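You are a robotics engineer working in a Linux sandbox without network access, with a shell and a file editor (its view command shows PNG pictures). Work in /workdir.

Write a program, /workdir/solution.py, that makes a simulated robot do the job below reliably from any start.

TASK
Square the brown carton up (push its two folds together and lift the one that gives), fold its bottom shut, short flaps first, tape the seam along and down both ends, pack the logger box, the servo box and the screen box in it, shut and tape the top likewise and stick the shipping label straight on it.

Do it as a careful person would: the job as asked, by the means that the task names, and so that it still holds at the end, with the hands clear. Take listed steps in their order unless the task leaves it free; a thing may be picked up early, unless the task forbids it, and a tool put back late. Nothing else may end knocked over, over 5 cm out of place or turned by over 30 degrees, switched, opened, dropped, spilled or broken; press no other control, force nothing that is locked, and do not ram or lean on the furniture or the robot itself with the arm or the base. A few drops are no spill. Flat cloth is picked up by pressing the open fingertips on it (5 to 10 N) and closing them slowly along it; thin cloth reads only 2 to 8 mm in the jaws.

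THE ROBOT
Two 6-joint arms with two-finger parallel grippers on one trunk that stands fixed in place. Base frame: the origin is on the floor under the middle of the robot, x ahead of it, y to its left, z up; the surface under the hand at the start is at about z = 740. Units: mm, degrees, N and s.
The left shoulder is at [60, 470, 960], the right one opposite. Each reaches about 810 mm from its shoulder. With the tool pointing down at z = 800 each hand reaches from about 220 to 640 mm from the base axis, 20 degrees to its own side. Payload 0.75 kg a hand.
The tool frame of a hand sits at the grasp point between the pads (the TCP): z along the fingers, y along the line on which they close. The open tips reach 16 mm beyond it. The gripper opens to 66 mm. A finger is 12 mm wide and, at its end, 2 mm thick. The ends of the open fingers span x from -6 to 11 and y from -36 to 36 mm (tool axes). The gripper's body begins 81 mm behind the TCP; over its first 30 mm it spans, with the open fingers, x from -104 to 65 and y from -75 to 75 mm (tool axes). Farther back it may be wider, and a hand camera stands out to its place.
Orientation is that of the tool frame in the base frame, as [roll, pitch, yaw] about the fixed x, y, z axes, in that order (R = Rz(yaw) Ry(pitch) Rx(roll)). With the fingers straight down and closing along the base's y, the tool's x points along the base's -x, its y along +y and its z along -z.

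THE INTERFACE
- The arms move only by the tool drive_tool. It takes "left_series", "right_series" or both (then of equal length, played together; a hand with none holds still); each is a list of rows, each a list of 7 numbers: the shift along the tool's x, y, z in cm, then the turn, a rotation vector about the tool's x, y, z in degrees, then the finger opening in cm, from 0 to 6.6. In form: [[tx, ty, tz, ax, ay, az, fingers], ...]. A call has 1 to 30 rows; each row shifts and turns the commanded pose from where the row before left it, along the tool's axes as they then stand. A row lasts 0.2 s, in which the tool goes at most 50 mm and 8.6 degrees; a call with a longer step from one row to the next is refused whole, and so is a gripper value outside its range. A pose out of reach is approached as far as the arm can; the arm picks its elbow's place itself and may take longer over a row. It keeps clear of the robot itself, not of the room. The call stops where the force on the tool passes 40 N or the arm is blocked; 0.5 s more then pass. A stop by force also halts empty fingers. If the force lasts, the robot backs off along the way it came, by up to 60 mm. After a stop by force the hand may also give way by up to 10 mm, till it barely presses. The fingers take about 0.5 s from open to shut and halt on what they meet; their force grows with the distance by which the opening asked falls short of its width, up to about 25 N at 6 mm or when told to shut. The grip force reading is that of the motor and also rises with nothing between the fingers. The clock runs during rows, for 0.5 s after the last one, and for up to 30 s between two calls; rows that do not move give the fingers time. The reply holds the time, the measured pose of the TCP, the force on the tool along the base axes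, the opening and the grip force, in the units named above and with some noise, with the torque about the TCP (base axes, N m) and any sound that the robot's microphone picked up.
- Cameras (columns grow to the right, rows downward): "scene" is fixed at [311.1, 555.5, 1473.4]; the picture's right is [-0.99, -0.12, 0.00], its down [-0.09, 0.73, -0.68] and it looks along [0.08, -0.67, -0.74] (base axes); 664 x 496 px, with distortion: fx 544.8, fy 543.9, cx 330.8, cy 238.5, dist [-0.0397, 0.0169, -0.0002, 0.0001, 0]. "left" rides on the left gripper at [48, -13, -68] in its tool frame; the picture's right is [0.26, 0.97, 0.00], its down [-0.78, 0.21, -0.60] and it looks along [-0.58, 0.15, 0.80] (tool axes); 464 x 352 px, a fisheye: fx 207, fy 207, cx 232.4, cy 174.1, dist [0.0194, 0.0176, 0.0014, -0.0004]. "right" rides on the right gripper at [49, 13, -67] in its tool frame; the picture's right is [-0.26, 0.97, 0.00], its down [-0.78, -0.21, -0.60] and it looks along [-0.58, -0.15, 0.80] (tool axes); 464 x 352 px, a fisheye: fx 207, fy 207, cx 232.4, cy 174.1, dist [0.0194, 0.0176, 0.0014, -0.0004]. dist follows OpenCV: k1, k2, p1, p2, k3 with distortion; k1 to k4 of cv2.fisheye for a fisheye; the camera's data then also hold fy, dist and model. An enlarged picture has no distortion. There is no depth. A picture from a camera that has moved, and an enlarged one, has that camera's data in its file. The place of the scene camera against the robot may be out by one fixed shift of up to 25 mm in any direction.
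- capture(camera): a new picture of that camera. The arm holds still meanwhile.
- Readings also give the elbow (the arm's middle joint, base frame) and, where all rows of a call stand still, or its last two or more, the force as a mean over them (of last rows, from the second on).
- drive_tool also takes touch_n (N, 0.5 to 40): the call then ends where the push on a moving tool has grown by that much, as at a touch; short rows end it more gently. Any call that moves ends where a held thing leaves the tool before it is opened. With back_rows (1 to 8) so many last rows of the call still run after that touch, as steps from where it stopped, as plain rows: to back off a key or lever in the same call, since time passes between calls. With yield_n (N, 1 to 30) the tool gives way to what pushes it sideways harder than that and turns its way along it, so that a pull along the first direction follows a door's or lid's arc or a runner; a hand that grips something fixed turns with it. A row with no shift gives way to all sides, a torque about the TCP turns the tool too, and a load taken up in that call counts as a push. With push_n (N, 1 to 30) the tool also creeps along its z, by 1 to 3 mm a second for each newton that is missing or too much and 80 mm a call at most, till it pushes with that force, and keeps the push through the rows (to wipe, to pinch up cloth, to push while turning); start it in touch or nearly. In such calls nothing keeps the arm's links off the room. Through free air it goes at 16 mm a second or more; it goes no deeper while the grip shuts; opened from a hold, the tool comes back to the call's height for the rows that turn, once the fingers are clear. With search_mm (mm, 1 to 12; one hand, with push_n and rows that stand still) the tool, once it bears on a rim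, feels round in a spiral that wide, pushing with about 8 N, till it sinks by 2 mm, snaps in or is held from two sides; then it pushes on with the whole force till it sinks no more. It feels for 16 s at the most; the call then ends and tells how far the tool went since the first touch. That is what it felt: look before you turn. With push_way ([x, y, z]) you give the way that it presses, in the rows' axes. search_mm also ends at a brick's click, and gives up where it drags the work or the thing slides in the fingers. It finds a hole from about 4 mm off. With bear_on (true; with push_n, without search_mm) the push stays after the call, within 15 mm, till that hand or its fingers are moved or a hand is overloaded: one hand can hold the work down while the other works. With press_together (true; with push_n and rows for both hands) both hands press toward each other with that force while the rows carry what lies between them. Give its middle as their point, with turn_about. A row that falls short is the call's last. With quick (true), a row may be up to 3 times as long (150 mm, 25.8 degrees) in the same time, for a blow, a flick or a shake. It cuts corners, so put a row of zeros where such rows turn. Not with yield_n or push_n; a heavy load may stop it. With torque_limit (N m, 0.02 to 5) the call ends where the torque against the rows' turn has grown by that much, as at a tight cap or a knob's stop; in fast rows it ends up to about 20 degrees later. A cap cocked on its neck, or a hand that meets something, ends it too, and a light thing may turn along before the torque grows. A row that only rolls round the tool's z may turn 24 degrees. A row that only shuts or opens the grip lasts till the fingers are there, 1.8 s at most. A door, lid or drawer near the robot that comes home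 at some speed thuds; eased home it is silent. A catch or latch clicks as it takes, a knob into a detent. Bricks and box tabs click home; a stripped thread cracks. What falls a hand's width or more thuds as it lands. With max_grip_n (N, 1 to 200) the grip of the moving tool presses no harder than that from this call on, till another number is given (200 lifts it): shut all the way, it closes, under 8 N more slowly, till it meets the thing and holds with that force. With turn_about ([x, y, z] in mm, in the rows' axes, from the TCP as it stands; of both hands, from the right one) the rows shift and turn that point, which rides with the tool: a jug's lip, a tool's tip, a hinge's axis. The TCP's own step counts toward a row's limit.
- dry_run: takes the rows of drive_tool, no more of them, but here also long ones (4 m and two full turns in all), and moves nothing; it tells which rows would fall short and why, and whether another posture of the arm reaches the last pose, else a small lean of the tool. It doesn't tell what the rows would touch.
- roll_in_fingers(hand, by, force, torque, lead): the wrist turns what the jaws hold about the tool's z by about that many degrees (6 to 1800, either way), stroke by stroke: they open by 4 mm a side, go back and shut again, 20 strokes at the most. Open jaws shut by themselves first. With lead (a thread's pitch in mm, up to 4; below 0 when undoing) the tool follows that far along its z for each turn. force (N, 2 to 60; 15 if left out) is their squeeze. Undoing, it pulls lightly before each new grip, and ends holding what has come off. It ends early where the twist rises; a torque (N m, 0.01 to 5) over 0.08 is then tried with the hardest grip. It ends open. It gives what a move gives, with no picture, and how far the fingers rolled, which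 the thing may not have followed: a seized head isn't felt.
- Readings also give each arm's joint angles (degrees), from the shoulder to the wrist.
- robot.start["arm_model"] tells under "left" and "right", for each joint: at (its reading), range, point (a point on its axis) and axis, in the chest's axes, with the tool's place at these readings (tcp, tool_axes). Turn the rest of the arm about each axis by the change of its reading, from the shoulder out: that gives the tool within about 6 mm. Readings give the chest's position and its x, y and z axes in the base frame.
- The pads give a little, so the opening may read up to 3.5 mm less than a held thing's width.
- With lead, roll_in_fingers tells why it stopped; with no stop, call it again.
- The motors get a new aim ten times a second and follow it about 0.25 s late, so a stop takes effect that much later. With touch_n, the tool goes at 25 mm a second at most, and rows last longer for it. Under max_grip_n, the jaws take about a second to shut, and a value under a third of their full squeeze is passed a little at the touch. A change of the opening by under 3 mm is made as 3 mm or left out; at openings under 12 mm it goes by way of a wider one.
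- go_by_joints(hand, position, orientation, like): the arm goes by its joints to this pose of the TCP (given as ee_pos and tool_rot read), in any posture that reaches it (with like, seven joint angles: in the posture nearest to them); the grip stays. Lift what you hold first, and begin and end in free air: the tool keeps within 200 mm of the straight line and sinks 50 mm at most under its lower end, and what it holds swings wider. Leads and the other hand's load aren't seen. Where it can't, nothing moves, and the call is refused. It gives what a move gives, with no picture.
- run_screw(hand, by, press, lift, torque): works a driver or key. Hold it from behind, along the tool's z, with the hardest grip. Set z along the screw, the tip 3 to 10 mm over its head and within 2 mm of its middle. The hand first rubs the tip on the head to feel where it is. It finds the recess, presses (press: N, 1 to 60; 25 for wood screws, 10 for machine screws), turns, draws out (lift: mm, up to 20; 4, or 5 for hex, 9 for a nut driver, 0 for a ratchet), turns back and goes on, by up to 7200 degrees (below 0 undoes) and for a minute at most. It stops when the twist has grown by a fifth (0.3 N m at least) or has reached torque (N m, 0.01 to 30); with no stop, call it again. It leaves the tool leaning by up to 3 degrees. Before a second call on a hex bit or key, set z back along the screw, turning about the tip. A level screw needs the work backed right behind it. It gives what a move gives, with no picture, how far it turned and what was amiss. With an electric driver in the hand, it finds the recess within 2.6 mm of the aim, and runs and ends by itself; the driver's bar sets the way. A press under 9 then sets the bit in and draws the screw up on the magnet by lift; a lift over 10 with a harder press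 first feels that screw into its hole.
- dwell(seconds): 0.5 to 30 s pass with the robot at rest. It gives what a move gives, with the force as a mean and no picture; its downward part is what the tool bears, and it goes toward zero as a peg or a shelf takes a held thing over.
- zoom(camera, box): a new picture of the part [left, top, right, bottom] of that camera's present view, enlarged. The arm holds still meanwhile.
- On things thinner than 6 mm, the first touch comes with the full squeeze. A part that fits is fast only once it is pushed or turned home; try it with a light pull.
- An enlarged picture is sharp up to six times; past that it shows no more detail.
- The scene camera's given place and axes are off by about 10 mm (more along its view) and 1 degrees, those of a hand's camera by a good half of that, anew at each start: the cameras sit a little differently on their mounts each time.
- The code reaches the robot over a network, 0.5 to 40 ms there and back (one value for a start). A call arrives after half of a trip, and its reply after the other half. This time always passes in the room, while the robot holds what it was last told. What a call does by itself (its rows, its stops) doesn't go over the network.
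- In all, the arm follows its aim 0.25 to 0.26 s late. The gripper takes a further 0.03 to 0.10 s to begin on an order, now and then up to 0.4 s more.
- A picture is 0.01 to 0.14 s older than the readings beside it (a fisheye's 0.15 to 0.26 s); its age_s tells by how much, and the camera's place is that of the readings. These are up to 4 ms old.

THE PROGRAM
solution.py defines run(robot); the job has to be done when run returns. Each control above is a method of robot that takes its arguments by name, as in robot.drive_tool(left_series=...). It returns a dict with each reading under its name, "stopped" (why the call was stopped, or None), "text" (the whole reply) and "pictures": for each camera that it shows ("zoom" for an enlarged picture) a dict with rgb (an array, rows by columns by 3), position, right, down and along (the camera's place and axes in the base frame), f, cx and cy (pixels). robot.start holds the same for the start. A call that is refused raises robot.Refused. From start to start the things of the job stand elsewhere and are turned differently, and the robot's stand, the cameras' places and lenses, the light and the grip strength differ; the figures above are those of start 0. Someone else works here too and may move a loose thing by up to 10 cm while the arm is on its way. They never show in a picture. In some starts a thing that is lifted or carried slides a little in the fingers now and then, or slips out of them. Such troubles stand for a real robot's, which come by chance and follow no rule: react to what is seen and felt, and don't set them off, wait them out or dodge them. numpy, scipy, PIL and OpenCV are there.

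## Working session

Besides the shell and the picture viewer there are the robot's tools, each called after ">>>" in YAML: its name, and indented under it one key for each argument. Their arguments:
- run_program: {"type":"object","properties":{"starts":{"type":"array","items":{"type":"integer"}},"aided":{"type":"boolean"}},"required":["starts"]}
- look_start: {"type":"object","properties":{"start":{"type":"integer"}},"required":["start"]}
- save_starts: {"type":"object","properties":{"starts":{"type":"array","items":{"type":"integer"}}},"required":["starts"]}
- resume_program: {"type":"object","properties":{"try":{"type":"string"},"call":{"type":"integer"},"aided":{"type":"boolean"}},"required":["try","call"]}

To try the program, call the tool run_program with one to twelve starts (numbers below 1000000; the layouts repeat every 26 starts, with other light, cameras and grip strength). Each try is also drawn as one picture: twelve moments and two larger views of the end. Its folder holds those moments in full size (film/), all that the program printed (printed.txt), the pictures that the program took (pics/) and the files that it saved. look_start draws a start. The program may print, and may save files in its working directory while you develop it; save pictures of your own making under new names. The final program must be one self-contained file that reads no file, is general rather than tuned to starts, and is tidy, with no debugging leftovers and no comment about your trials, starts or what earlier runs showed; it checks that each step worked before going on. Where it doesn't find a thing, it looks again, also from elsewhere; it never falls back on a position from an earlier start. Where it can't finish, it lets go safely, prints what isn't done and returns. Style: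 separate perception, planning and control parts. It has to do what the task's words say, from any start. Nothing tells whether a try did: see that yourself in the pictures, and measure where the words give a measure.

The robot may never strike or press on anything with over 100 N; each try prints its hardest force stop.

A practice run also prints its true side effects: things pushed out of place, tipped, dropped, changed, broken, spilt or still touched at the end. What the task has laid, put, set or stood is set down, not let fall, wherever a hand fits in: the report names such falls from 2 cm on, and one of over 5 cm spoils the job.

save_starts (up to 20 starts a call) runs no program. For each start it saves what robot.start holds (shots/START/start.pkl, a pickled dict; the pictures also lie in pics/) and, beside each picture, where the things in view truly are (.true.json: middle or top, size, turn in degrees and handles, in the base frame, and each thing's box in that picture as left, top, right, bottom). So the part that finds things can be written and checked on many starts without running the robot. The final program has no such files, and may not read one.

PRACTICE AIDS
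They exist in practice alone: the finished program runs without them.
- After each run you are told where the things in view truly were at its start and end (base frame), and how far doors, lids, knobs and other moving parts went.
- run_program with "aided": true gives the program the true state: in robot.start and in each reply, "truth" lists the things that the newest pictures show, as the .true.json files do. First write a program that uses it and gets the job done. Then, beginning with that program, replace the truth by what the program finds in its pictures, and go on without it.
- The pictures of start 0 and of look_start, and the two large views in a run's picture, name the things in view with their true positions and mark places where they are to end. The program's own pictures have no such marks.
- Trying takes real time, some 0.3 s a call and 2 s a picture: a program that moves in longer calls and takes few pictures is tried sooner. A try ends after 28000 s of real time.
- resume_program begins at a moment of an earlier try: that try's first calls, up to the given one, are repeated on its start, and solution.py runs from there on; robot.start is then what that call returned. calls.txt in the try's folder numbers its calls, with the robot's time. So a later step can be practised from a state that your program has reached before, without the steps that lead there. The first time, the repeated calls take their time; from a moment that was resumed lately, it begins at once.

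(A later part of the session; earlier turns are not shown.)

```bash
cd /workdir; wc -l dev/*.py tmp/fake2.py; cat solution.py; cat dev/core.py
```

```text
   156 dev/base.py
    59 dev/bot.py
    12 dev/c1.py
    31 dev/c2.py
    15 dev/c3.py
   381 dev/core.py
    66 dev/dbg.py
    72 dev/ex.py
    48 dev/ex1.py
    13 dev/ex2.py
    82 dev/fit.py
    37 dev/hand.py
    96 dev/har.py
     8 dev/hist.py
    17 dev/id.py
    11 dev/id2.py
    11 dev/id3.py
   328 dev/job.py
   722 dev/job2.py
    17 dev/ortho.py
    25 dev/ov.py
    86 dev/plan.py
    33 dev/sdbg.py
    13 dev/sdbg2.py
   434 dev/see.py
    24 dev/shapes.py
   295 dev/ways.py
    57 tmp/fake2.py
  3149 total
import sys; sys.path.insert(0,'/workdir/dev')
from ex2 import *
def run(robot): main(robot)
"""geometry, kinematics, low-level control"""
import numpy as np
from scipy.spatial.transform import Rotation

SIDES = ('left', 'right')
X, Y, Z = np.eye(3)
TABLE = 740.0
TIP = 16 * Z


def vec(*a):
    return np.array(a, float)


def unit(v):
    return np.asarray(v, float) / np.linalg.norm(v)


def norm(v):
    return float(np.linalg.norm(v))


def sind(a):
    return np.sin(np.radians(a))


def cosd(a):
    return np.cos(np.radians(a))


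def atand(y, x):
    return np.degrees(np.arctan2(y, x))


def wrap(a, period=360):
    return (a + period / 2) % period - period / 2


def cross(a, b):
    return np.array([a[1] * b[2] - a[2] * b[1], a[2] * b[0] - a[0] * b[2], a[0] * b[1] - a[1] * b[0]])


def turn(v):
    """Rotation matrix of a rotation vector in degrees."""
    a = norm(v)
    if a < 1e-9:
        return np.eye(3)
    x, y, z = v / a
    k = np.array([[0, -z, y], [z, 0, -x], [-y, x, 0]])
    return np.eye(3) + sind(a) * k + (1 - cosd(a)) * k @ k


def rotvec(R):
    return Rotation.from_matrix(R).as_rotvec(degrees=True)


def axes(z, x=None, y=None):
    """Right-handed axes with this z, and x or y as near to the given one as can be."""
    z = unit(z)
    y = unit(cross(z, x)) if y is None else unit(y - z * (y @ z))
    return np.c_[cross(y, z), y, z]


class Pose:
    def __init__(self, p=(0, 0, 0), R=np.eye(3)):
        self.p, self.R = np.array(p, float), R

    def __matmul__(self, other):
        return Pose(self.at(other.p), self.R @ other.R)

    def __add__(self, shift):
        return Pose(self.p + shift, self.R)

    def __sub__(self, shift):
        return Pose(self.p - shift, self.R)

    def inv(self):
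        return Pose(-self.p @ self.R, self.R.T)

    def at(self, *point):
        return np.array(point if len(point) == 3 else point[0], float) @ self.R.T + self.p

    def local(self, point):
        return (point - self.p) @ self.R

    def nudged(self, d):
        return Pose(self.p + d[:3], turn(d[3:]) @ self.R)

    def minus(self, other):
        return np.r_[self.p - other.p, rotvec(self.R @ other.R.T)]

    def turned(self, v, about):
        R = turn(v)
        return Pose(about + R @ (self.p - about), R @ self.R)

    def toward(self, other, share):
        return self.nudged(other.minus(self) * share)


UPPER, FORE, HAND = np.hypot(300, 60), 300.0, 199.7
LIMITS = np.array([[-175, -104, 2, -175, -105, -175], [175, 70, 178, 175, 126, 175]], float)
TOOL_AXES = np.array([[0, 0, 1], [0, 1, 0], [-1, 0, 0.]])
SIGN = {'left': 1, 'right': -1}


def shoulder(side):
    return vec(60, 470 * SIGN[side], 960)


def chain(side, q):
    """Tool pose, and a point and the direction of each joint's axis."""
    s, S = SIGN[side], shoulder(side)
    upper = turn(-s * q[0] * Z) @ turn(q[1] * Y)
    elbow = S + upper @ vec(60, 0, 300)
    fore = upper @ turn((q[2] - 90) * Y)
    wrist = elbow + fore[:, 0] * FORE
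    hand = fore @ turn(-s * q[3] * X) @ turn(q[4] * Y)
    tool = Pose(wrist + hand[:, 0] * HAND, hand @ turn(-s * q[5] * X) @ TOOL_AXES)
    return (tool, np.array([S, S, elbow, wrist, wrist, wrist]),
            np.array([-s * Z, upper[:, 1], upper[:, 1], -s * fore[:, 0], hand[:, 1], -s * hand[:, 0]]))


def fk(side, q):
    return chain(side, q)[0]


def ik(side, pose, near=None, margin=0, by_bend=False):
    """Joint angles for a pose (the wrist's posture nearest to near), or None."""
    s = SIGN[side]
    w = pose.p - pose.R[:, 2] * HAND - shoulder(side)
    d = norm(w)
    if not 60 < d < UPPER + FORE - 1:
        return None
    azimuth, rise = atand(w[1], w[0]), atand(w[2], np.hypot(w[0], w[1]))
    upper = rise + np.degrees(np.arccos((UPPER ** 2 + d * d - FORE ** 2) / (2 * UPPER * d)))
    fore = rise - np.degrees(np.arccos((FORE ** 2 + d * d - UPPER ** 2) / (2 * FORE * d)))
    q2 = atand(300, 60) - upper
    T = (turn(azimuth * Z) @ turn(-fore * Y)).T @ pose.R
    z, found = T[:, 2], []
    for flip in (1, -1):
        bend = flip * np.degrees(np.arccos(np.clip(z[0], -1, 1)))
        roll = atand(flip * z[1], -flip * z[2])
        rest = (turn(roll * X) @ turn(bend * Y)).T @ T
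        found.append(vec(-s * azimuth, q2, 90 - fore - q2, -s * roll, bend, -s * atand(rest[2, 1], rest[1, 1])))
    q = found[0] if near is None else min(found, key=lambda q: np.abs(wrap(q - near))[[4] if by_bend else [3, 4, 5]].sum())
    if margin is None or (np.all(q > LIMITS[0] + margin) and np.all(q < LIMITS[1] - margin)):
        return q
    return None


def weight_torques(side, q, load=(0, Z)):
    tool, points, dirs = chain(side, q)
    S, elbow, wrist = points[1:4]
    parts = [(.8, (S + elbow) / 2, 1), (.8, elbow + (wrist - elbow) * .61, 2), (.85, tool.at(0, 0, -107), 5),
             (load[0], tool.at(load[1]), 5)]
    tau = np.zeros(6)
    for mass, centre, last in parts:
        arm = (centre - points) / 1000
        tau[:last + 1] += (9.81 * mass * (dirs[:, 1] * arm[:, 0] - dirs[:, 0] * arm[:, 1]))[:last + 1]
    return tau


def filled(poses):
    """The path through these poses in short steps."""
    path = poses[:1]
    for a, b in zip(poses, poses[1:]):
        d = b.minus(a)
        n = int(max(norm(d[:3]) / 50, norm(d[3:]) / 12)) + 1
        path += [a.nudged(d * k / n) for k in range(1, n + 1)]
    return path


def posture(side, poses, now=None, bends=(90, -90)):
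    """(room to the joints' ends and to a straight wrist, joint angles along it) for the wrist posture that suits a path best."""
    found, poses = [], filled(poses)
    for near in [vec(0, 0, 0, 0, bend, 0) for bend in bends] if now is None else [now]:
        room, path = 60, []
        for pose in poses:
            q = ik(side, pose, path[-1] if path else near, None, by_bend=not path and now is None)
            if q is None:
                room = -360
                break
            step = np.abs(q - path[-1]).max() if path else 0
            trunk = min(norm(pose.at(20, y, -127) - vec(58, 488 * SIGN[side], 914)) for y in (43, -43)) - 194
            path.append(q)
            bend = max(0, q[4] * np.sign(path[0][4]))
            room = min(room, *(q - LIMITS[0]), *((LIMITS[1] - q) * (1, 3, 1, 1, 1, 1)), 2 * (q[2] - 20), 70 - step, trunk, 4 + bend * 1.2)
        found.append((room - .02 * np.abs([q[3:] for q in path] or 0).mean(), path))
    return max(found, key=lambda f: f[0])


SAG, GIVE = vec(0, .137, .125, .68, .32, 5.5), vec(.73, .17, .15, .62, .31, 5.5)
DRAG, DRAG_LOAD = vec(.13, .2, .5, .2, .3, .2), vec(0, .09, 0, 0, 0, 0)


class Failed(Exception):
    pass


class Arm:
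    """What is known of one arm. Poses are true ones: the readings corrected by the errors of its joints and of its base."""

    def __init__(self, side, reading):
        self.side = side
        self.errors = np.zeros(11)
        self.load = (0, Z)
        self.grip = 66.0
        self.read(reading)
        self.settle()

    def read(self, r):
        s = self.side
        self.reading = Pose(r[s + '_ee_pos'], Rotation.from_euler('xyz', r[s + '_tool_rot'], degrees=True).as_matrix())
        joints = np.delete(np.array(r[s + '_joint angles'], float), 2)
        q = ik(s, self.reading, joints, None)
        self.q = joints if q is None or np.abs(q - joints).max() > 3 else q
        self.force = np.array(r[s + '_contact_force'], float)
        self.moment = np.array(r[s + '_moment'], float)
        self.gap, self.squeeze = r[s + '_finger_gap'], r[s + '_grasp_force']

    @property
    def offset(self):
        return self.errors[:6]

    @property
    def base(self):
        return Pose().turned(vec(*self.errors[9:], 0), shoulder(self.side)) + self.errors[6:9]

    @property
    def pose(self):
        return self.base @ fk(self.side, self.q + self.offset)

    @property
    def error(self):
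        return self.pose.minus(self.goal)

    def settle(self):
        """After a stop the robot's command is where the arm stands."""
        self.goal, self.aim, self.lead, self.sent, self.strain = self.pose, self.q, np.zeros(6), self.reading, np.zeros(9)
        self.ease()

    def ease(self):
        """Have the next move drop the correction and the push."""
        self.fix, self.push = np.zeros(6), (np.zeros(3), TIP)

    def command(self, goal, strain, near, lead):
        """Joint target, friction lead and the pose to command so that the tool truly comes to goal; strain is a correction and a force."""
        q = ik(self.side, self.base.inv() @ goal.nudged(strain[:6]), near, None)
        if q is None or np.abs(q - near).max() > (100 if abs(q[4]) > 15 else 200) or np.any((q - self.offset - LIMITS[0]) * (LIMITS[1] - q + self.offset) < 0):
            raise Failed(f'the {self.side} hand cannot reach {goal.p.round()}')
        q = q - self.offset
        tau = weight_torques(self.side, q, self.load)
        drag = DRAG + DRAG_LOAD * np.abs(tau)
        lead = np.zeros(6) if lead is None else np.clip(lead + 8 * (q - near), -drag, drag)
        tool, points, dirs = chain(self.side, q)
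        press = np.cross(dirs, tool.at(self.push[1]) - points) @ strain[6:] / 1000
        return q, lead, fk(self.side, q - SAG * tau + GIVE * press + lead)


class Control:
    def __init__(self, robot):
        self.robot = robot
        self.arms = {s: Arm(s, robot.start) for s in SIDES}
        self.reply = robot.start

    def __getitem__(self, side):
        return self.arms[side]

    def call(self, name, **args):
        try:
            reply = getattr(self.robot, name)(**args)
        except self.robot.Refused as refusal:
            raise Failed(f'the robot refuses a move: {refusal}')
        if 'left_ee_pos' in reply:
            self.reply = reply
            for arm in self.arms.values():
                arm.read(reply)
        return reply

    def jump(self, side, goal, near=None):
        """Go by the joints through free air; along the same curve by rows, if the robot will not."""
        arm = self[side]
        arm.ease()
        arm.strain = np.zeros(9)
        q = ik(side, goal, near)
        if q is None:
            raise Failed(f'the {side} hand cannot reach {goal.p.round()}')
        way = np.linspace(arm.q + arm.offset, q, int(np.abs(q - arm.q).max() / 6) + 2)[1:]
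        q, _, sent = arm.command(goal, arm.strain, q, None)
        try:
            reply = self.call('go_by_joints', hand=side, position=sent.p.tolist(), like=np.insert(q, 2, 0).tolist(),
                              orientation=Rotation.from_matrix(sent.R).as_euler('xyz', degrees=True).tolist())
        except Failed:
            return self.move({side: [fk(side, q) for q in way]})
        arm.goal, arm.aim, arm.sent, arm.lead = goal, q, sent, np.zeros(6)
        for s in SIDES:
            if reply['stopped'] and (s == side or f'({s} hand)' in reply['stopped']):
                self[s].settle()
        return not reply['stopped']

    def move(self, paths, speed=150, spin=30, grip={}, push={}, wait=0, relax=True, **options):
        """Move the hands together through their lists of poses; False if the robot stopped on the way.

        push gives a hand's force (one, or one for each pose) and the point of the tool at which it acts."""
        paths = {s: p if isinstance(p, list) else [p] for s, p in paths.items()}
        count = max(map(len, paths.values()))
        goals = {s: [(self[s].goal, self[s].strain)] for s in paths}
        for i in range(count):
            ends = {s: (p[min(i, len(p) - 1)] or goals[s][-1][0], np.r_[self[s].fix, np.broadcast_to(push.get(s, self[s].push)[0], (count, 3))[i]])
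                    for s, p in paths.items()}
            steps = [ends[s][0].minus(goals[s][-1][0]) + (ends[s][1] - goals[s][-1][1])[:6] for s in paths]
            n = int(np.ceil(max(max(norm(d[:3]) / speed, norm(d[3:]) / spin, .01) for d in steps) * 5 - 1e-6))
            for s in paths:
                (pose, before), (end, after) = goals[s][-1], ends[s]
                goals[s] += [(pose.toward(end, k / n), before + (after - before) * k / n) for k in range(1, n + 1)]
        plan = {}
        for s in paths:
            arm = self[s]
            arm.grip, arm.strain = grip.get(s, arm.grip), goals[s][-1][1]
            arm.push = (arm.strain[6:], push.get(s, arm.push)[1])
            plan[s] = [(arm.goal, arm.aim, arm.lead, arm.sent)]
            for goal, strain in goals[s][1:] + goals[s][-1:] * (wait + relax):
                plan[s].append((goal, *arm.command(goal, strain, *plan[s][-1][1:3])))
            if relax:
                plan[s].append((goal, *arm.command(goal, strain, plan[s][-1][1], None)))
        return self.play(plan, options)

    def play(self, plan, options, tries=3):
        """Send each hand's list of (goal, joints, lead, command), which begins with its present state."""
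        lists = list(plan.values())
        for i in reversed(range(1, len(lists[0]))):
            steps = [rows[i][3].minus(rows[i - 1][3]) for rows in lists]
            n = int(max(max(norm(d[:3]) / 45, norm(d[3:]) / 8) for d in steps)) + 1
            for rows in lists:
                rows[i:i] = [(*rows[i][:3], rows[i - 1][3].toward(rows[i][3], k / n)) for k in range(1, n)]
        for first in range(0, len(lists[0]) - 1, 30):
            part = {s: rows[first:first + 31] for s, rows in plan.items()}
            series = {s + '_series': [[*(a[3].local(b[3].p) / 10).tolist(), *rotvec(a[3].R.T @ b[3].R).tolist(), self[s].grip / 10]
                                      for a, b in zip(rows, rows[1:])] for s, rows in part.items()}
            reply = self.call('drive_tool', **series, **options)
            short = [s for s in part if f'{s} hand out of reach' in reply['text']]
            stopped = reply['stopped'] or (short and 'out of reach')
            reached = len(part[s := next(iter(part))]) - 1
            if stopped:
                reached = min(range(reached + 1), key=lambda k: sum(norm(rows[k][3].minus(self[s].reading)) for s, rows in part.items()))
            for s, rows in part.items():
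                arm = self[s]
                arm.goal, arm.aim, arm.lead, arm.sent = rows[reached]
                if reply['stopped'] and (f'({s} hand)' in stopped or len(part) == 1):
                    arm.settle()
                elif s in short:
                    arm.goal, arm.aim, arm.sent = arm.pose, arm.q, arm.sent.nudged(arm.error)
            if stopped and 'left the tool' in stopped and tries:
                rest = {s: [(self[s].goal, self[s].aim, self[s].lead, self[s].sent)] + rows[first + reached:] for s, rows in plan.items()}
                return self.play(rest, options, tries - 1)
            if stopped:
                return False
        return True

    def trim(self, *sides, tol=1.2, free=(), tries=3):
        """Correct what is left between the hands and their goals, but for the free directions."""
        for _ in range(tries):
            off = []
            for s in sides:
                e = self[s].error
                for d in free:
                    e[:3] -= d * (e[:3] @ d)
                if norm(e[:3]) > tol or norm(e[3:]) > max(1, tol / 2):
                    self[s].fix = np.clip(self[s].fix - .8 * np.clip(e, -10, 10), -25, 25)
                    off.append(s)
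            if not off or not self.move({s: None for s in off}):
                break

    def follow(self, paths, gain=.7, most=30, **options):
        """Go through the poses one by one against a load, making up for what the arms give way."""
        for poses in zip(*paths.values()):
            if not self.move(dict(zip(paths, poses)), relax=False, **options):
                return False
            for s in paths:
                self[s].fix[:3] = np.clip(self[s].fix[:3] - gain * self[s].error[:3], -most, most)
        return True
```

```bash
cd /workdir; cat dev/job2.py
```

```text
from ways import *
from itertools import chain as chained

SOLE = vec(0, -43, 0)
LEG, WALL_FORCE = 52, 6.5


class Worker(Control):
    """The two hands with their cameras."""

    def __init__(self, robot):
        super().__init__(robot)
        self.eyes = {s: Eye(self[s], robot.start['pictures'][s]) for s in SIDES}
        self.scene = Scene()
        self.held = {s: () for s in SIDES}
        self.overview = []

    def obstacles(self):
        wall = min(-600, self.scene['tape gun'].state[1] - 140)
        return [*ROOM, *self.scene.blocks(), (Pose((0, wall - 300, 1000)), vec(1500, 300, 1000)),
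                (Pose((500, 0, TABLE)), vec(1000, 1500, 40 if self.scene.known else 80))]

    def body(self, side):
        return balls(side, self[side].q + self[side].offset, self.held[side])

    def travel(self, side, end):
        """Go to these joint angles round all that is known."""
        for _ in range(3):
            q = self[side].q + self[side].offset
            vias = [q, *route(side, q, end, self.obstacles(), self.body(OTHER[side]), self.held[side])]
            if all(self.jump(side, fk(side, q), q) for a, b in zip(vias, vias[1:]) for q in hops(side, a, b)):
                return
        raise Failed(f'the {side} arm is blocked')

    def fingers(self, wait=3, most=200, **grip):
        self.move(dict.fromkeys(grip), grip=grip, wait=wait, max_grip_n=most)

    def enter(self, side, path, grip=None, **choice):
        """Go to the first pose of path by the joints, in the posture that suits the whole path."""
        room, joints = posture(side, path, **choice)
        self.log('enter', side, round(room), *joints[:1]) #dbg
        if room < 0:
            raise Failed(f'the {side} hand cannot reach {path[-1].p.round()}')
        if grip is not None and grip != self[side].grip:
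            self.fingers(0, **{side: grip})
        self.travel(side, joints[0])

    def park(self, *sides):
        for s in sides:
            q = ik(s, Pose((300, SIGN[s] * 400, 1000), DOWN), NATURAL)
            if np.abs(q - self[s].q).max() > 10:
                self.travel(s, q)

    def ease(self, *sides):
        for s in sides:
            self[s].ease()

    def look(self, side):
        self.call('dwell', seconds=.5)
        return View(self.eyes[side], self.call('capture', camera=side)['pictures'][side]['rgb'], self.body(OTHER[side]))

    def look_from(self, side, target, bearing, distance=320, dip=55):
        """A view of the target from about that bearing, in a list; the list is empty if there is no such place for the hand."""
        for off, more in product((0, 15, -15, 30, -30), (0, -10)):
            room, joints = posture(side, [lookout(side, target, bearing + off, distance, dip + more)], NATURAL)
            if room > 3 and clearance(balls(side, joints[0], self.held[side]), self.obstacles(), self.body(OTHER[side])) > 35:
                self.travel(side, joints[0])
                return [self.look(side)]
        return []

    def look_over(self, sides=SIDES, poses=dict.fromkeys(SIDES, ())):
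        """Views of the whole table, with one arm out of the way at a time."""
        views = []
        for s in sides:
            self.park(*set(sides) - {s})
            for q in poses[s]:
                self.travel(s, vec(*q))
                views.append(self.look(s))
            for x, y, way in PATCHES[s]:
                views += self.look_from(s, vec(x, y, TABLE), way, 340, 60)
        self.park('right')
        return views

    def locate(self, name, sides=SIDES):
        """Look for a thing where it was, then all over the table."""
        thing = self.scene[name]
        target = vec(*thing.state[:2], TABLE)
        side = min(sides, key=lambda s: norm(target - shoulder(s)))
        self.park(*set(sides) - {side})
        views = self.look_from(side, target, bearing(side, target))
        if not (views and (self.scene.track(name, views) or self.scene.find(name, views)) or self.scene.find(name, self.look_over(sides))):
            raise Failed(f'the {name} is not to be found')

    def still_there(self, name, *sides, doubt=1):
        """Whether the hands, from where they are, see the thing about where it was."""
        before = self.scene[name].state
        seen = self.scene.track(name, [self.look(s) for s in sides], doubt=doubt)
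        self.compare(name) #dbg
        return seen and np.abs(self.scene[name].state - before)[:3].max() < 6

    def watch_carton(self, reaches=(14, 10, 6, 4, 3, 2)):
        """Measure the carton from both sides; False if it is not as it was believed to be."""
        carton, views = self.scene['carton'], []
        target = carton.blocks()[0].mean(0)
        for way in (65, 20):
            for s in SIDES:
                views += self.look_from(s, target, -SIGN[s] * way, 380, 45)
            if views and self.scene.track('carton', views, reaches) and carton.share > .6:
                self.compare('carton') #dbg
                return True
        self.compare('carton') #dbg
        return False

    def locate_carton(self):
        if not (self.watch_carton() or self.scene.find('carton', self.look_over()) and self.watch_carton()):
            raise Failed('the carton is not to be found')


class Job(Worker):
    def steps(self):
        return [('finding the things', self.survey), ('making room', self.make_room), ('squaring the carton', self.square),
                ('standing the carton up', self.stand_up), *self.closing('bottom'), ('turning the carton over', self.turn_over),
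                ('bringing the carton before the robot', lambda: self.carry(desk(self.opening().p[2]))),
                *((f'packing the {name}', partial(self.pack, name)) for name in BOXES), *self.closing('top'),
                ('making way to the label', self.shove), ('taking the label', self.take_label), ('sticking the label on', self.stick_label)]

    def closing(self, end):
        return [(f'folding the short {end} flaps', self.fold_flaps),
                ('bringing the carton to the tape gun', lambda: self.carry(bench(self.opening().p[2]), end == 'top')),
                (f'taping the {end}', self.seal)]

    def survey(self):
        self.fingers(0, left=66, right=66)
        for _ in range(2):
            self.overview += self.look_over(SIDES, SURVEY)
            missing = self.scene.survey(self.overview)
            self.keep('survey', self.overview) #dbg
            for n in self.scene.things: self.compare(n) #dbg
            if not missing:
                return
        raise Failed(f'the {missing[0]} is not to be found')

    def box(self, name):
        return self.scene[name].shape(self.scene[name].state)[0][0]

    def carry_box(self, name, way):
        """Take a box and set it down as planned; False if it had moved or got away."""
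        side, size, arm = way.side, way.size, self[way.side]
        planned = self.box(name)
        self.park(OTHER[side])
        self.enter(side, way.rise, 66)
        if not self.still_there(name, side):
            return False
        take, (above, put) = self.box(name) @ planned.inv() @ way.rise[1], way.descent
        self.move({side: take - take.R[:, 2] * 25})
        self.trim(side)
        if self.move({side: take}, speed=50):
            self.trim(side)
            self.show('at box', side) #dbg
            self.fingers(7, 12, **{side: 0})
            self.log('gap', arm.gap, arm.squeeze) #dbg
        holding = lambda: abs(arm.gap - size[1]) < 8 and arm.grip == 0
        if holding():
            arm.load = (.1, 20 * Z)
            self.move({side: take + Z * 35}, speed=100)
            for before, q in zip(way.swing, way.swing[1:]):
                if holding() and norm(q - before) > 1:
                    self.jump(side, fk(side, q), q)
        placed = holding()
        if placed:
            self.trim(side, tol=2)
            self.in_hand(name, side) #dbg
            self.move({side: put + Z * 15}, speed=80)
            self.trim(side, free=[Z], tries=1)
            self.move({side: put}, speed=40)
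            self.show('put', side) #dbg
            placed = holding()
            self.scene[name].state = flat(way.end)
        arm.load = (0, Z)
        self.fingers(**{side: min(66, size[1] + 9)})
        self.move({side: [put + Z * 30, above] if placed else arm.goal + Z * 40}, speed=100)
        return placed

    def push_box(self, name, side, path, end):
        """Sweep a box round on the table with one open finger."""
        planned = self.box(name)
        self.park(OTHER[side])
        self.enter(side, path, 66)
        if self.still_there(name, side):
            _, start, stop = (self.box(name) @ planned.inv() @ p for p in path)
            self.move({side: start + Z * 25})
            self.trim(side)
            self.move({side: start}, speed=40)
            self.trim(side)
            self.show('beside', side) #dbg
            self.move({side: stop}, speed=40)
            self.show('pushed', side) #dbg
            self.move({side: [back := stop - unit(stop.p - start.p) * 6, back + Z * 60]}, speed=80)
            self.scene[name].state = flat(end)

    def stage(self, astray, reserved):
        """Bring the boxes that are astray to places from which they can be packed."""
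        for _ in range(8):
            names = [n for n in BOXES if astray(n)]
            carton = self.scene.blocks(*(n for n in self.scene.things if n != 'carton'))
            lifts = ((n, plan_staging(n, self.box(n), self.scene.blocks(n, 'carton'), carton, reserved, self.scene.bare)) for n in names)
            pushes = ((n, plan_push(n, self.box(n), self.scene.blocks(n), self.scene.bare)) for n in names)
            name, way = next(((n, w) for n, w in chained(lifts, pushes) if w), (None, None))
            if way is None:
                self.log('left', names) #dbg
                return
            if isinstance(way, Transfer):
                self.log('stage', name, way.side, way.end.p, 'room', way.room, 'tilt', np.degrees(np.arccos(-way.rise[1].R[2, 2])), len(way.swing)) #dbg
                if self.carry_box(name, way) and self.still_there(name, way.side):
                    continue
            else:
                self.log('push', name, way[0], self.scene[name].state, flat(way[2])) #dbg
                self.push_box(name, *way)
            self.locate(name)
            self.compare(name) #dbg

    def make_room(self):
        """Clear the boxes from the middle of the table and bring the flat carton there."""
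        carton = self.scene['carton']
        within = lambda name, blocks: clearance(footprint(name, self.box(name)), blocks) < 0
        for _ in range(5):
            start = stand(carton.state)
            if norm(start.p - FLAT.p) < 25 and abs(carton.state[2] + 90) < 8:
                break
            grips, end = plan_slide(start, ROOM[1:] + self.scene.blocks('carton', *BOXES))
            reserved = WORK + [(p @ Pose((35, 0, 0)), vec(270, 125, 100)) for p in slide_way(start, end)]
            self.stage(lambda n: within(n, reserved), reserved)
            self.slide(start, end, grips)
            self.locate_carton()
        else:
            raise Failed('the flat carton does not come to the middle')
        self.stage(lambda n: within(n, WORK) or not plan_packing(n, self.box(n), desk(833), self.scene.blocks(n, 'carton')), WORK)

    def slide(self, start, end, grips):
        """Clamp the flat carton between its folds and carry it just above the table."""
        self.log('grips', grips['left'].p, grips['left'].R[:, 2], grips['right'].p, grips['right'].R[:, 0]) #dbg
        hands = lambda carton, out=0: {s: carton @ (grips[s] - X * SIGN[s] * out) for s in SIDES}
        way = [p + Z * 8 for p in filled(slide_way(start, end))]
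        self.park(*SIDES)
        for s in SIDES:
            self.enter(s, [hands(start, 8)[s] + Z * 70] + [hands(p)[s] for p in way], 0)
        if not self.still_there('carton', *SIDES):
            return
        start = stand(self.scene['carton'].state)
        self.move({s: p + Z * 12 for s, p in hands(start, 8).items()}, speed=80)
        self.trim(*SIDES)
        self.move(hands(start, 6), speed=30)
        self.trim(*SIDES, tol=1)
        self.show('beside') #dbg
        press = lambda poses: {s: ([p.R[:, 0] * SIGN[s] * 8 for p in poses], TIP) for s in SIDES}
        self.move(hands(start), speed=20)
        self.move(hands(start), push=press([start]), wait=2)
        self.show('clamped') #dbg
        self.move({s: [hands(p)[s] for p in way] for s in SIDES}, push=press(way), speed=70, spin=15)
        self.show('carried') #dbg
        end += Z * 3
        self.move(hands(end), speed=30)
        self.scene['carton'].state = vec(*end.p[:2], -90, 2.5)
        self.ease(*SIDES)
        self.move(hands(end))
        self.move({s: [p + Z * 3, p + Z * 80] for s, p in hands(end, 15).items()}, speed=80)

    def square(self):
        carton = self.scene['carton']
        for height in (7.5, 6, 9, 7.5, 5, 8.5):
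            if carton.state[3] < 10:
                self.push_folds(height)
            carton.spread[3] = 10
            if self.watch_carton() and carton.state[3] > 80:
                return
            carton.state[3], carton.spread[3] = 2.5, .1
            self.locate_carton()
            self.make_room()
        raise Failed('the folds do not give')

    def push_folds(self, height):
        """Push the folds together, lift the right one and lead it over until the creases keep the carton square."""
        left, right, carton = self['left'], self['right'], self.scene['carton']
        self.park(*SIDES)
        for s in SIDES:
            self.enter(s, [stand(carton.state) @ fold_tips(s, 10, z, -12) for z in (80, 0)], 0)
        if not self.still_there('carton', *SIDES):
            return
        frame = stand(carton.state)
        u, v = frame.R[:, 0], frame.R[:, 1]
        tips = lambda z: {s: frame @ fold_tips(s, out, z, -12) for s, out in (('left', 5), ('right', 14))}
        self.move(tips(12), speed=80)
        self.trim(*SIDES)
        self.move(tips(-2), speed=30)
        height += right.pose.at(0, 0, 16)[2] - TABLE
        self.log('tip on table', left.pose.at(0, 0, 16)[2] - TABLE, right.pose.at(0, 0, 16)[2] - TABLE) #dbg
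        self.move({'right': frame @ fold_tips('right', 6, height, -12)}, speed=30)
        self.trim('right', tol=.6)
        for out in range(-1, -60, -3):
            for arm in (left, right):
                arm.fix[:3] -= .5 * v * (arm.error[:3] @ v)
            right.fix[2] -= .5 * right.error[2]
            self.move({'right': frame @ fold_tips('right', out, height, -12), 'left': left.goal + u * 1.5 * (out < -9)}, speed=30, relax=False)
            if (right.force - left.force) @ u > 43:
                break
        self.show(f'pushed {out}'); self.flaps() #dbg
        self.move({'right': right.goal + Z * 24}, speed=15, relax=False)
        self.show('lifted'); self.flaps() #dbg
        tip = right.pose.at(0, 0, 16)
        hinge = tip - Z * (tip[2] - TABLE - 4.5) - u * np.sqrt(150 ** 2 - (tip[2] - TABLE - 4.5) ** 2)
< truncated lines 311-430 >
...({'right': path[1] + Z * 45})
            self.trim('right')
            self.move({'right': path[1]}, speed=80)
            self.trim('right')
            self.fingers(5, right=1)
            self.log('pinched', arm.gap, arm.squeeze) #dbg
            arm.load = (.09, grasp.local(-45 * Z))
            self.move({'right': path[2:-1]}, speed=80)
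            self.trim('right', free=[Z])
            arm.load = (0, Z)
            self.move({'right': path[-1]}, speed=40)
            self.fingers(right=30)
            self.move({'right': path[-1] + Z * 80}, speed=100)
            carton.state[:3] = flat(end)
            self.locate_carton()
        raise Failed('the carton does not come to its place')

    def seal(self):
        """Shut the long flaps and tape them, once more if the tape is not seen all along the seam and down both ends."""
        for _ in range(3):
            self.shut_long_flaps()
            self.take_gun()
            self.save('gun%d' % self.n) #dbg
            self.tape()
            self.return_gun()
            near, seam, far = self.tape_seen()
            self.log('TAPE', near, seam, far) #dbg
            if min(near, far) > 30 and seam > 205:
                return
            self.locate_carton()
        raise Failed('the tape does not stick')

    def shut_long_flaps(self):
        """Fold both long flaps down and leave the left hand on them."""
        upright = axes(-Z, x=-Y)
        pin = lambda angle, off=0: finger(flap_point(-1, angle, 55, -50, off), across(40), -2)
        hook = lambda angle, off=0: finger(flap_point(1, angle, 59, 80, off), upright, 18 * upright[0, 1])
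        top = self.approach({'left': [pin(45, 20) + Z * 100, pin(45), pin(90), weight(-45, -50)], 'right': [hook(0, 10) + Z * 100, hook(0), hook(45), hook(90)]},
                            {'left': 0, 'right': 36})
        near, far = self.scene['carton'].state[[4, 6]]
        self.move({'left': top @ pin(min(near, 45), 14), 'right': top @ hook(0, 10) + Z * 30})
        self.trim(*SIDES)
        self.follow({'left': [top @ pin(angle) for angle in range(45, 91, 15)]}, speed=40)
        self.move({'left': None}, push={'left': (-8 * Z, TIP)}, wait=1, relax=False)
        self.show('pinned'); self.flaps() #dbg
        self.move({'right': top @ hook(0, 10)}, speed=60)
        self.follow({'right': [top @ hook(angle) for angle in range(0, 91, 10)]}, speed=50)
        self.move({'right': None}, push={'right': (-8 * Z, TIP)}, wait=1, relax=False)
        self.show('both'); self.flaps() #dbg
        self.ease('left')
        self.move({'left': top @ pin(90, 30)}, speed=60)
        self.move({'left': top @ weight(-120, -50, 25)}, grip={'left': 66}, speed=100)
        self.weigh_down(top, -50)
        self.ease('right')
        self.move({'right': [self['right'].goal + Z * 40, self['right'].goal + Z * 130 + top.R[:, 0] * 90]}, speed=80)
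        self.scene['carton'].state[4:] = 90
        self.show('left only'); self.flaps() #dbg
        self.scene.track('carton', self.look_from('right', top.p, 20, 300, 55), doubt=.3)
        self.compare('carton') #dbg

    def weigh_down(self, top, a):
        self.move({'left': top @ weight(-45, a, 15)}, speed=100)
        self.trim('left')
        self.move({'left': top @ weight(-45, a)}, speed=30, relax=False)
        self.move({'left': None}, push={'left': (-20 * Z, RAIL)}, wait=1, relax=False)

    def gun_place(self):
        return stand(self.scene['tape gun'].state, TABLE + 29)

    def take_gun(self):
        arm = self['right']
        for _ in range(3):
            tilt, skew = plan_gun(self.gun_place(), [*ROOM, *self.scene.blocks('tape gun')])
            self.log('gun grasp', tilt, skew) #dbg
            self.enter('right', [self.gun_place() @ gun_grasp(tilt, skew) + Z * z for z in (110, 0)], 44, bends=[90])
            if self.still_there('tape gun', 'right', doubt=.3):
                break
            self.locate('tape gun', ['right'])
        self.gun_grasp = grasp = self.gun_place() @ gun_grasp(tilt, skew)
        self.move({'right': grasp + Z * 45})
        self.trim('right')
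        self.move({'right': grasp}, speed=50)
        self.trim('right')
        self.fingers(8, most=14, right=0)
        self.show('gripped', 'right'); self.log(arm.squeeze) #dbg
        self.gun, self.swing = gun_grasp(54).inv(), 54 - tilt
        arm.load = (.33, self.gun.at(25, -5, 0))
        self.move({'right': [self.hanging(self.swing), self.hanging(self.swing) + Z * 15]}, speed=40)
        self.fingers(3, most=200, right=0)
        self.log(arm.squeeze) #dbg
        self.move({'right': grasp + Z * 200}, speed=100)
        self.see_gun()

    def hanging(self, angle):
        """The hand over the gun's place when the gun, with its nose on the table, has swung by that angle."""
        return self.gun_grasp + 190 * (Z * sind(angle) + self.gun_place().R[:, 0] * (1 - cosd(angle)))

    def see_gun(self):
        """Measure how the gun sits in the fingers."""
        arm, view = self['right'], self.look('right')
        gun = Thing(partial(held_gun_shape, view.tool, self.gun), np.zeros(6), (6, 1, 6, 3, 10, 5))
        share = fit([view], [gun], (40, 30, 20, 12, 8, 5, 3, 2), slop=SLOP / 100)[0]
        self.log('  gun', gun.state, 'share', share, 'gap', arm.gap) #dbg
        if share < SURE or not 18 < arm.gap < 28:
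            raise Failed('the tape gun is not in the hand')
        self.gun = Pose().nudged(gun.state) @ self.gun
        self.held['right'] = [(*self.gun.at(point), radius) for point, radius in (((38, 9, 0), 60), (ROLLER, 28), ((-135, -17, 0), 25))]
        self.peek() #dbg

    def roll(self, top, *steps, force=0 * Z, speed=50):
        """Lead the gun's roller through (along, height, pitch), pressing with a force given in the opening's axes."""
        arm = self['right']
        if not self.move({'right': [top @ rolling(*step) @ self.gun.inv() for step in steps]},
                         push={'right': (top.R @ force, self.gun.at(ROLLER))}, speed=speed, relax=not force.any()):
            raise Failed('the tape gun is stopped')
        self.log('roll', vec(*steps[-1]), force, 'e', arm.error[:3] @ top.R, arm.error[3:] @ top.R, 'F', arm.force @ top.R, 'M', arm.moment @ arm.pose.R * 10, 'gap', arm.gap) #dbg

    def hover(self, top, *step):
        """Bring the roller exactly to a place in free air."""
        self.see_gun()
        self.roll(top, step)
        self.trim('right')

    def press_wall(self, top, a, z, pitch):
        """Press the roller on an end wall, as hard as the fingers bear; the wrist's torque tells the force."""
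        arm, inward, push = self['right'], -np.sign(a) * Y, WALL_FORCE
        twist = lambda: arm.moment @ arm.pose.R[:, 2] * 1000 / self.gun.at(ROLLER)[0]
        free = twist()
        self.roll(top, (a, z, pitch), speed=30)
        for _ in range(4):
            self.roll(top, (a, z, pitch), (a, z, pitch), force=inward * push)
            missing = WALL_FORCE - abs(twist() - free)
            self.log('missing', missing) #dbg
            if missing < .7 or arm.gap > 24:
                break
            push += min(missing, 3)
        return inward * push

    def tape(self):
        """Roll tape up the far end, along the seam and down the near end, while the left hand keeps the carton down."""
        left, right, top = self['left'], self['right'], self.opening()
        way = [(150, 70, 80), (138, -LEG, 84), (-110, 15, 79), (-130, -LEG, 32)]
        self.enter('right', [top @ rolling(*step) @ self.gun.inv() for step in way], bends=[90])
        self.roll(top, (145, 10, 84), way[1], speed=100)
        self.hover(top, 132, -LEG, 84)
        force = self.press_wall(top, 125, -LEG, 84)
        self.roll(top, (125, -3, 84), force=force)
        self.peek() #dbg
        self.roll(top, (128, -3, 84), (128, -3, 84), (128, 18, 79))
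        self.hover(top, 108, 18, 79)
        self.roll(top, (108, 13.3, 79), (108, 13.3, 79), force=-16 * Z, speed=20)
        self.roll(top, (45, 13.3, 79), force=-16 * Z)
        self.peek(); self.zoom() #dbg
        left.ease()
        self.move({'left': top @ weight(-45, -50, 25)}, speed=50)
        self.show('left off') #dbg
        self.move({'left': [top @ weight(-165, -50, 30), top @ weight(-165, 40, 30)]}, speed=120)
        self.roll(top, (-104, 13.3, 79), force=-16 * Z)
        self.weigh_down(top, 40)
        self.peek() #dbg
        self.roll(top, (-104, 18, 79), (-104, 18, 79), (-132, 16, 55), (-134, 5, 32))
        self.hover(top, -132, -5, 32)
        force = self.press_wall(top, -125, -5, 32)
        self.roll(top, (-125, -LEG, 32), force=force)
        self.peek() #dbg
        for pitch in (46, 52, 58, 64):
            self.roll(top, (-125, -LEG, pitch), force=force * .7)
            if 'snap' in self.reply['text']:
                break
        self.roll(top, (-128, -LEG, 50), (-145, -LEG + 5, 48), (-150, 70, 55), speed=100)
        left.ease()
        self.move({'left': top @ weight(-45, 40, 70)}, speed=100)
        self.show('left off'); self.zoom() #dbg
        self.park('left')

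    def tape_seen(self):
        """Lengths of tape on the near end, the seam and the far end."""
        top = self.opening()
        way = atand(top.R[1, 1], top.R[0, 1])
        views = self.look_from('right', top.at(0, -80, -20), way + 15, 330, 42) + self.look_from('left', top.at(0, 80, -20), way - 150, 330, 42)
        self.scene.track('carton', views, doubt=.3)
        seen = taped(views, self.opening())
        self.log('tape', ''.join('.#'[int(k)] for k in seen[::5])) #dbg
        return seen[:57].sum(), seen[57:-57].sum(), seen[-57:].sum()

    def return_gun(self):
        arm, grasp = self['right'], self.gun_grasp
        self.enter('right', [grasp + Z * 220, grasp], bends=[90])
        self.move({'right': self.hanging(self.swing) + Z * 15}, speed=100)
        self.trim('right')
        self.move({'right': [self.hanging(self.swing * k / 2) for k in (2, 1, 0)]}, speed=40)
        arm.load, self.held['right'] = (0, Z), ()
        self.move({'right': None})
        self.fingers(right=44)
        self.move({'right': grasp + Z * 130}, speed=100)
        if not self.scene.track('tape gun', [self.look('right')], (14, 10, 6, 4, 3, 2)):
            self.locate('tape gun')
        self.compare('tape gun') #dbg

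    def turn_over(self):
        carton = self.scene['carton']
        self.locate_carton()
        place = (345, 30, -92)
        upended = stand(place, TABLE + 113.5) @ Pose(R=turn(-90 * X))
        self.quarter_turn(self.opening() - Z * 45.5, upended, 78.5 * X, vec(0, -20, 22), 46, 15)
        self.scene.set_carton(turn(-90 * X) @ UPRIGHT, upended.p[2], 0, (*place, 90, 90, 90, 90, 90))
        self.locate_carton()
        start = stand(self.scene['carton'].state, upended.p[2]) @ Pose(R=turn(-90 * X))
        end = stand(place, TABLE + 47.3) @ Pose(R=turn(180 * X))
        self.quarter_turn(start, end, 78.5 * X, vec(0, 0, -25), 40, 45)
        self.scene.set_carton(UPRIGHT, end.p[2], 90, (*place, 90, 0, 0, 0, 0))
        self.locate_carton()

    def pack(self, name):
        for _ in range(4):
            way = plan_packing(name, self.box(name), self.opening(), self.scene.blocks(name, 'carton'))
            if way is None:
                self.stage(lambda n: n == name and not plan_packing(n, self.box(n), self.opening(), self.scene.blocks(n, 'carton')), WORK)
            elif self.carry_box(name, way):
                self.scene.known.discard(name)
                self.look(way.side); self.compare(name); self.flaps() #dbg
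                return
            else:
                self.locate(name)
        raise Failed(f'the {name} does not go into the carton')

    def shove(self):
        """Push the shut carton away from the label feeder with the open fingertips."""
        way = vec(-sind(15), cosd(15), 0)
        tips = lambda d, z=0: finger(vec(22, -117, z - 35) + way * d, axes(Y * cosd(70) - Z * sind(70), x=-Z))
        if self.opening().p[1] < 0:
            top = self.approach({'right': [tips(-20, 110), tips(-20), tips(220)]}, {'right': 66})
            self.move({'right': top @ tips(-20)})
            self.trim('right')
            self.move({'right': top @ tips(220)}, speed=70)
            self.show('shoved'); self.flaps() #dbg
            self.move({'right': [top @ tips(200), top @ tips(190, 110)]})
            self.scene['carton'].state[:2] = top.at(way * 220)[:2]
        self.locate_carton()

    def take_label(self):
        label = self.scene['label']
        grasp = lambda back=0, z=0: stand(label.state, TABLE + 75) @ finger(vec(-40 - back, 0, z), axes(X * cosd(13) - Z * sind(13), x=Y))
        self.park('left')
        self.locate('label', ['right'])
        self.compare('label') #dbg
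        self.enter('right', [grasp(30, 60), grasp(), grasp(0, 100)], 24)
        self.look('right') #dbg
        self.move({'right': grasp(30)})
        self.trim('right')
        self.move({'right': grasp()}, speed=40)
        self.trim('right')
        self.fingers(5, right=0)
        self.move({'right': [grasp(0, 12), grasp(20, 60), grasp(40, 110)]}, speed=60)
        self.look('right'); self.in_hand('label', 'right') #dbg

    def stick_label(self, x=31):
        top = self.opening()
        lay = lambda a, z, pitch: top @ finger(vec(x, a, z + 1.75), axes(Y * cosd(pitch) - Z * sind(pitch), x=-X))
        press = lambda a, z=0, across_seam=0: top @ finger(vec(x + across_seam, a, z + 2.5), turn(-25 * Z) @ across(40), -2)
        path = [lay(-32, 90, 10), lay(-32, 50, 10), lay(-34, 38, 12), lay(-38, 22, 20), lay(-41, 10, 25)]
        self.held['right'] = [(0, 0, 60, 45)]
        self.enter('right', path)
        self.held['right'] = ()
        self.look('right'); self.in_hand('label', 'right') #dbg
        for pose in path[1:]:
            self.move({'right': pose}, speed=40)
            self.trim('right', tries=1)
        self.enter('left', [press(50, 80), press(38), press(-38)], 0)
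        self.look('left'); self.look('right') #dbg

        def dab(a, across_seam=0):
            self.move({'left': press(a, 12, across_seam)}, speed=80)
            self.trim('left', tries=1)
            self.move({'left': press(a, 0, across_seam)}, push={'left': (-9 * Z, TIP)}, speed=30, wait=3, relax=False)

        def lift():
            self.ease('left')
            self.move({'left': self['left'].goal + Z * 15}, speed=60)
        dab(38)
        lift()
        dab(5)
        self.move({'right': lay(-41, 12, 25)}, grip={'right': 10}, wait=3)
        self.move({'right': lay(-75, 12, 25)}, speed=30)
        self.move({'right': lay(-110, 70, 25)}, speed=80)
        self.park('right')
        lift()
        for a, across_seam in ((-38, 0), (-45, -26), (-45, 26), (0, 26), (45, 26), (45, -26), (0, -26)):
            dab(a, across_seam)
            lift()
        self.move({'left': press(0, 110)})
        self.look('left'); self.label_truth(top) #dbg
        self.park('left')
```

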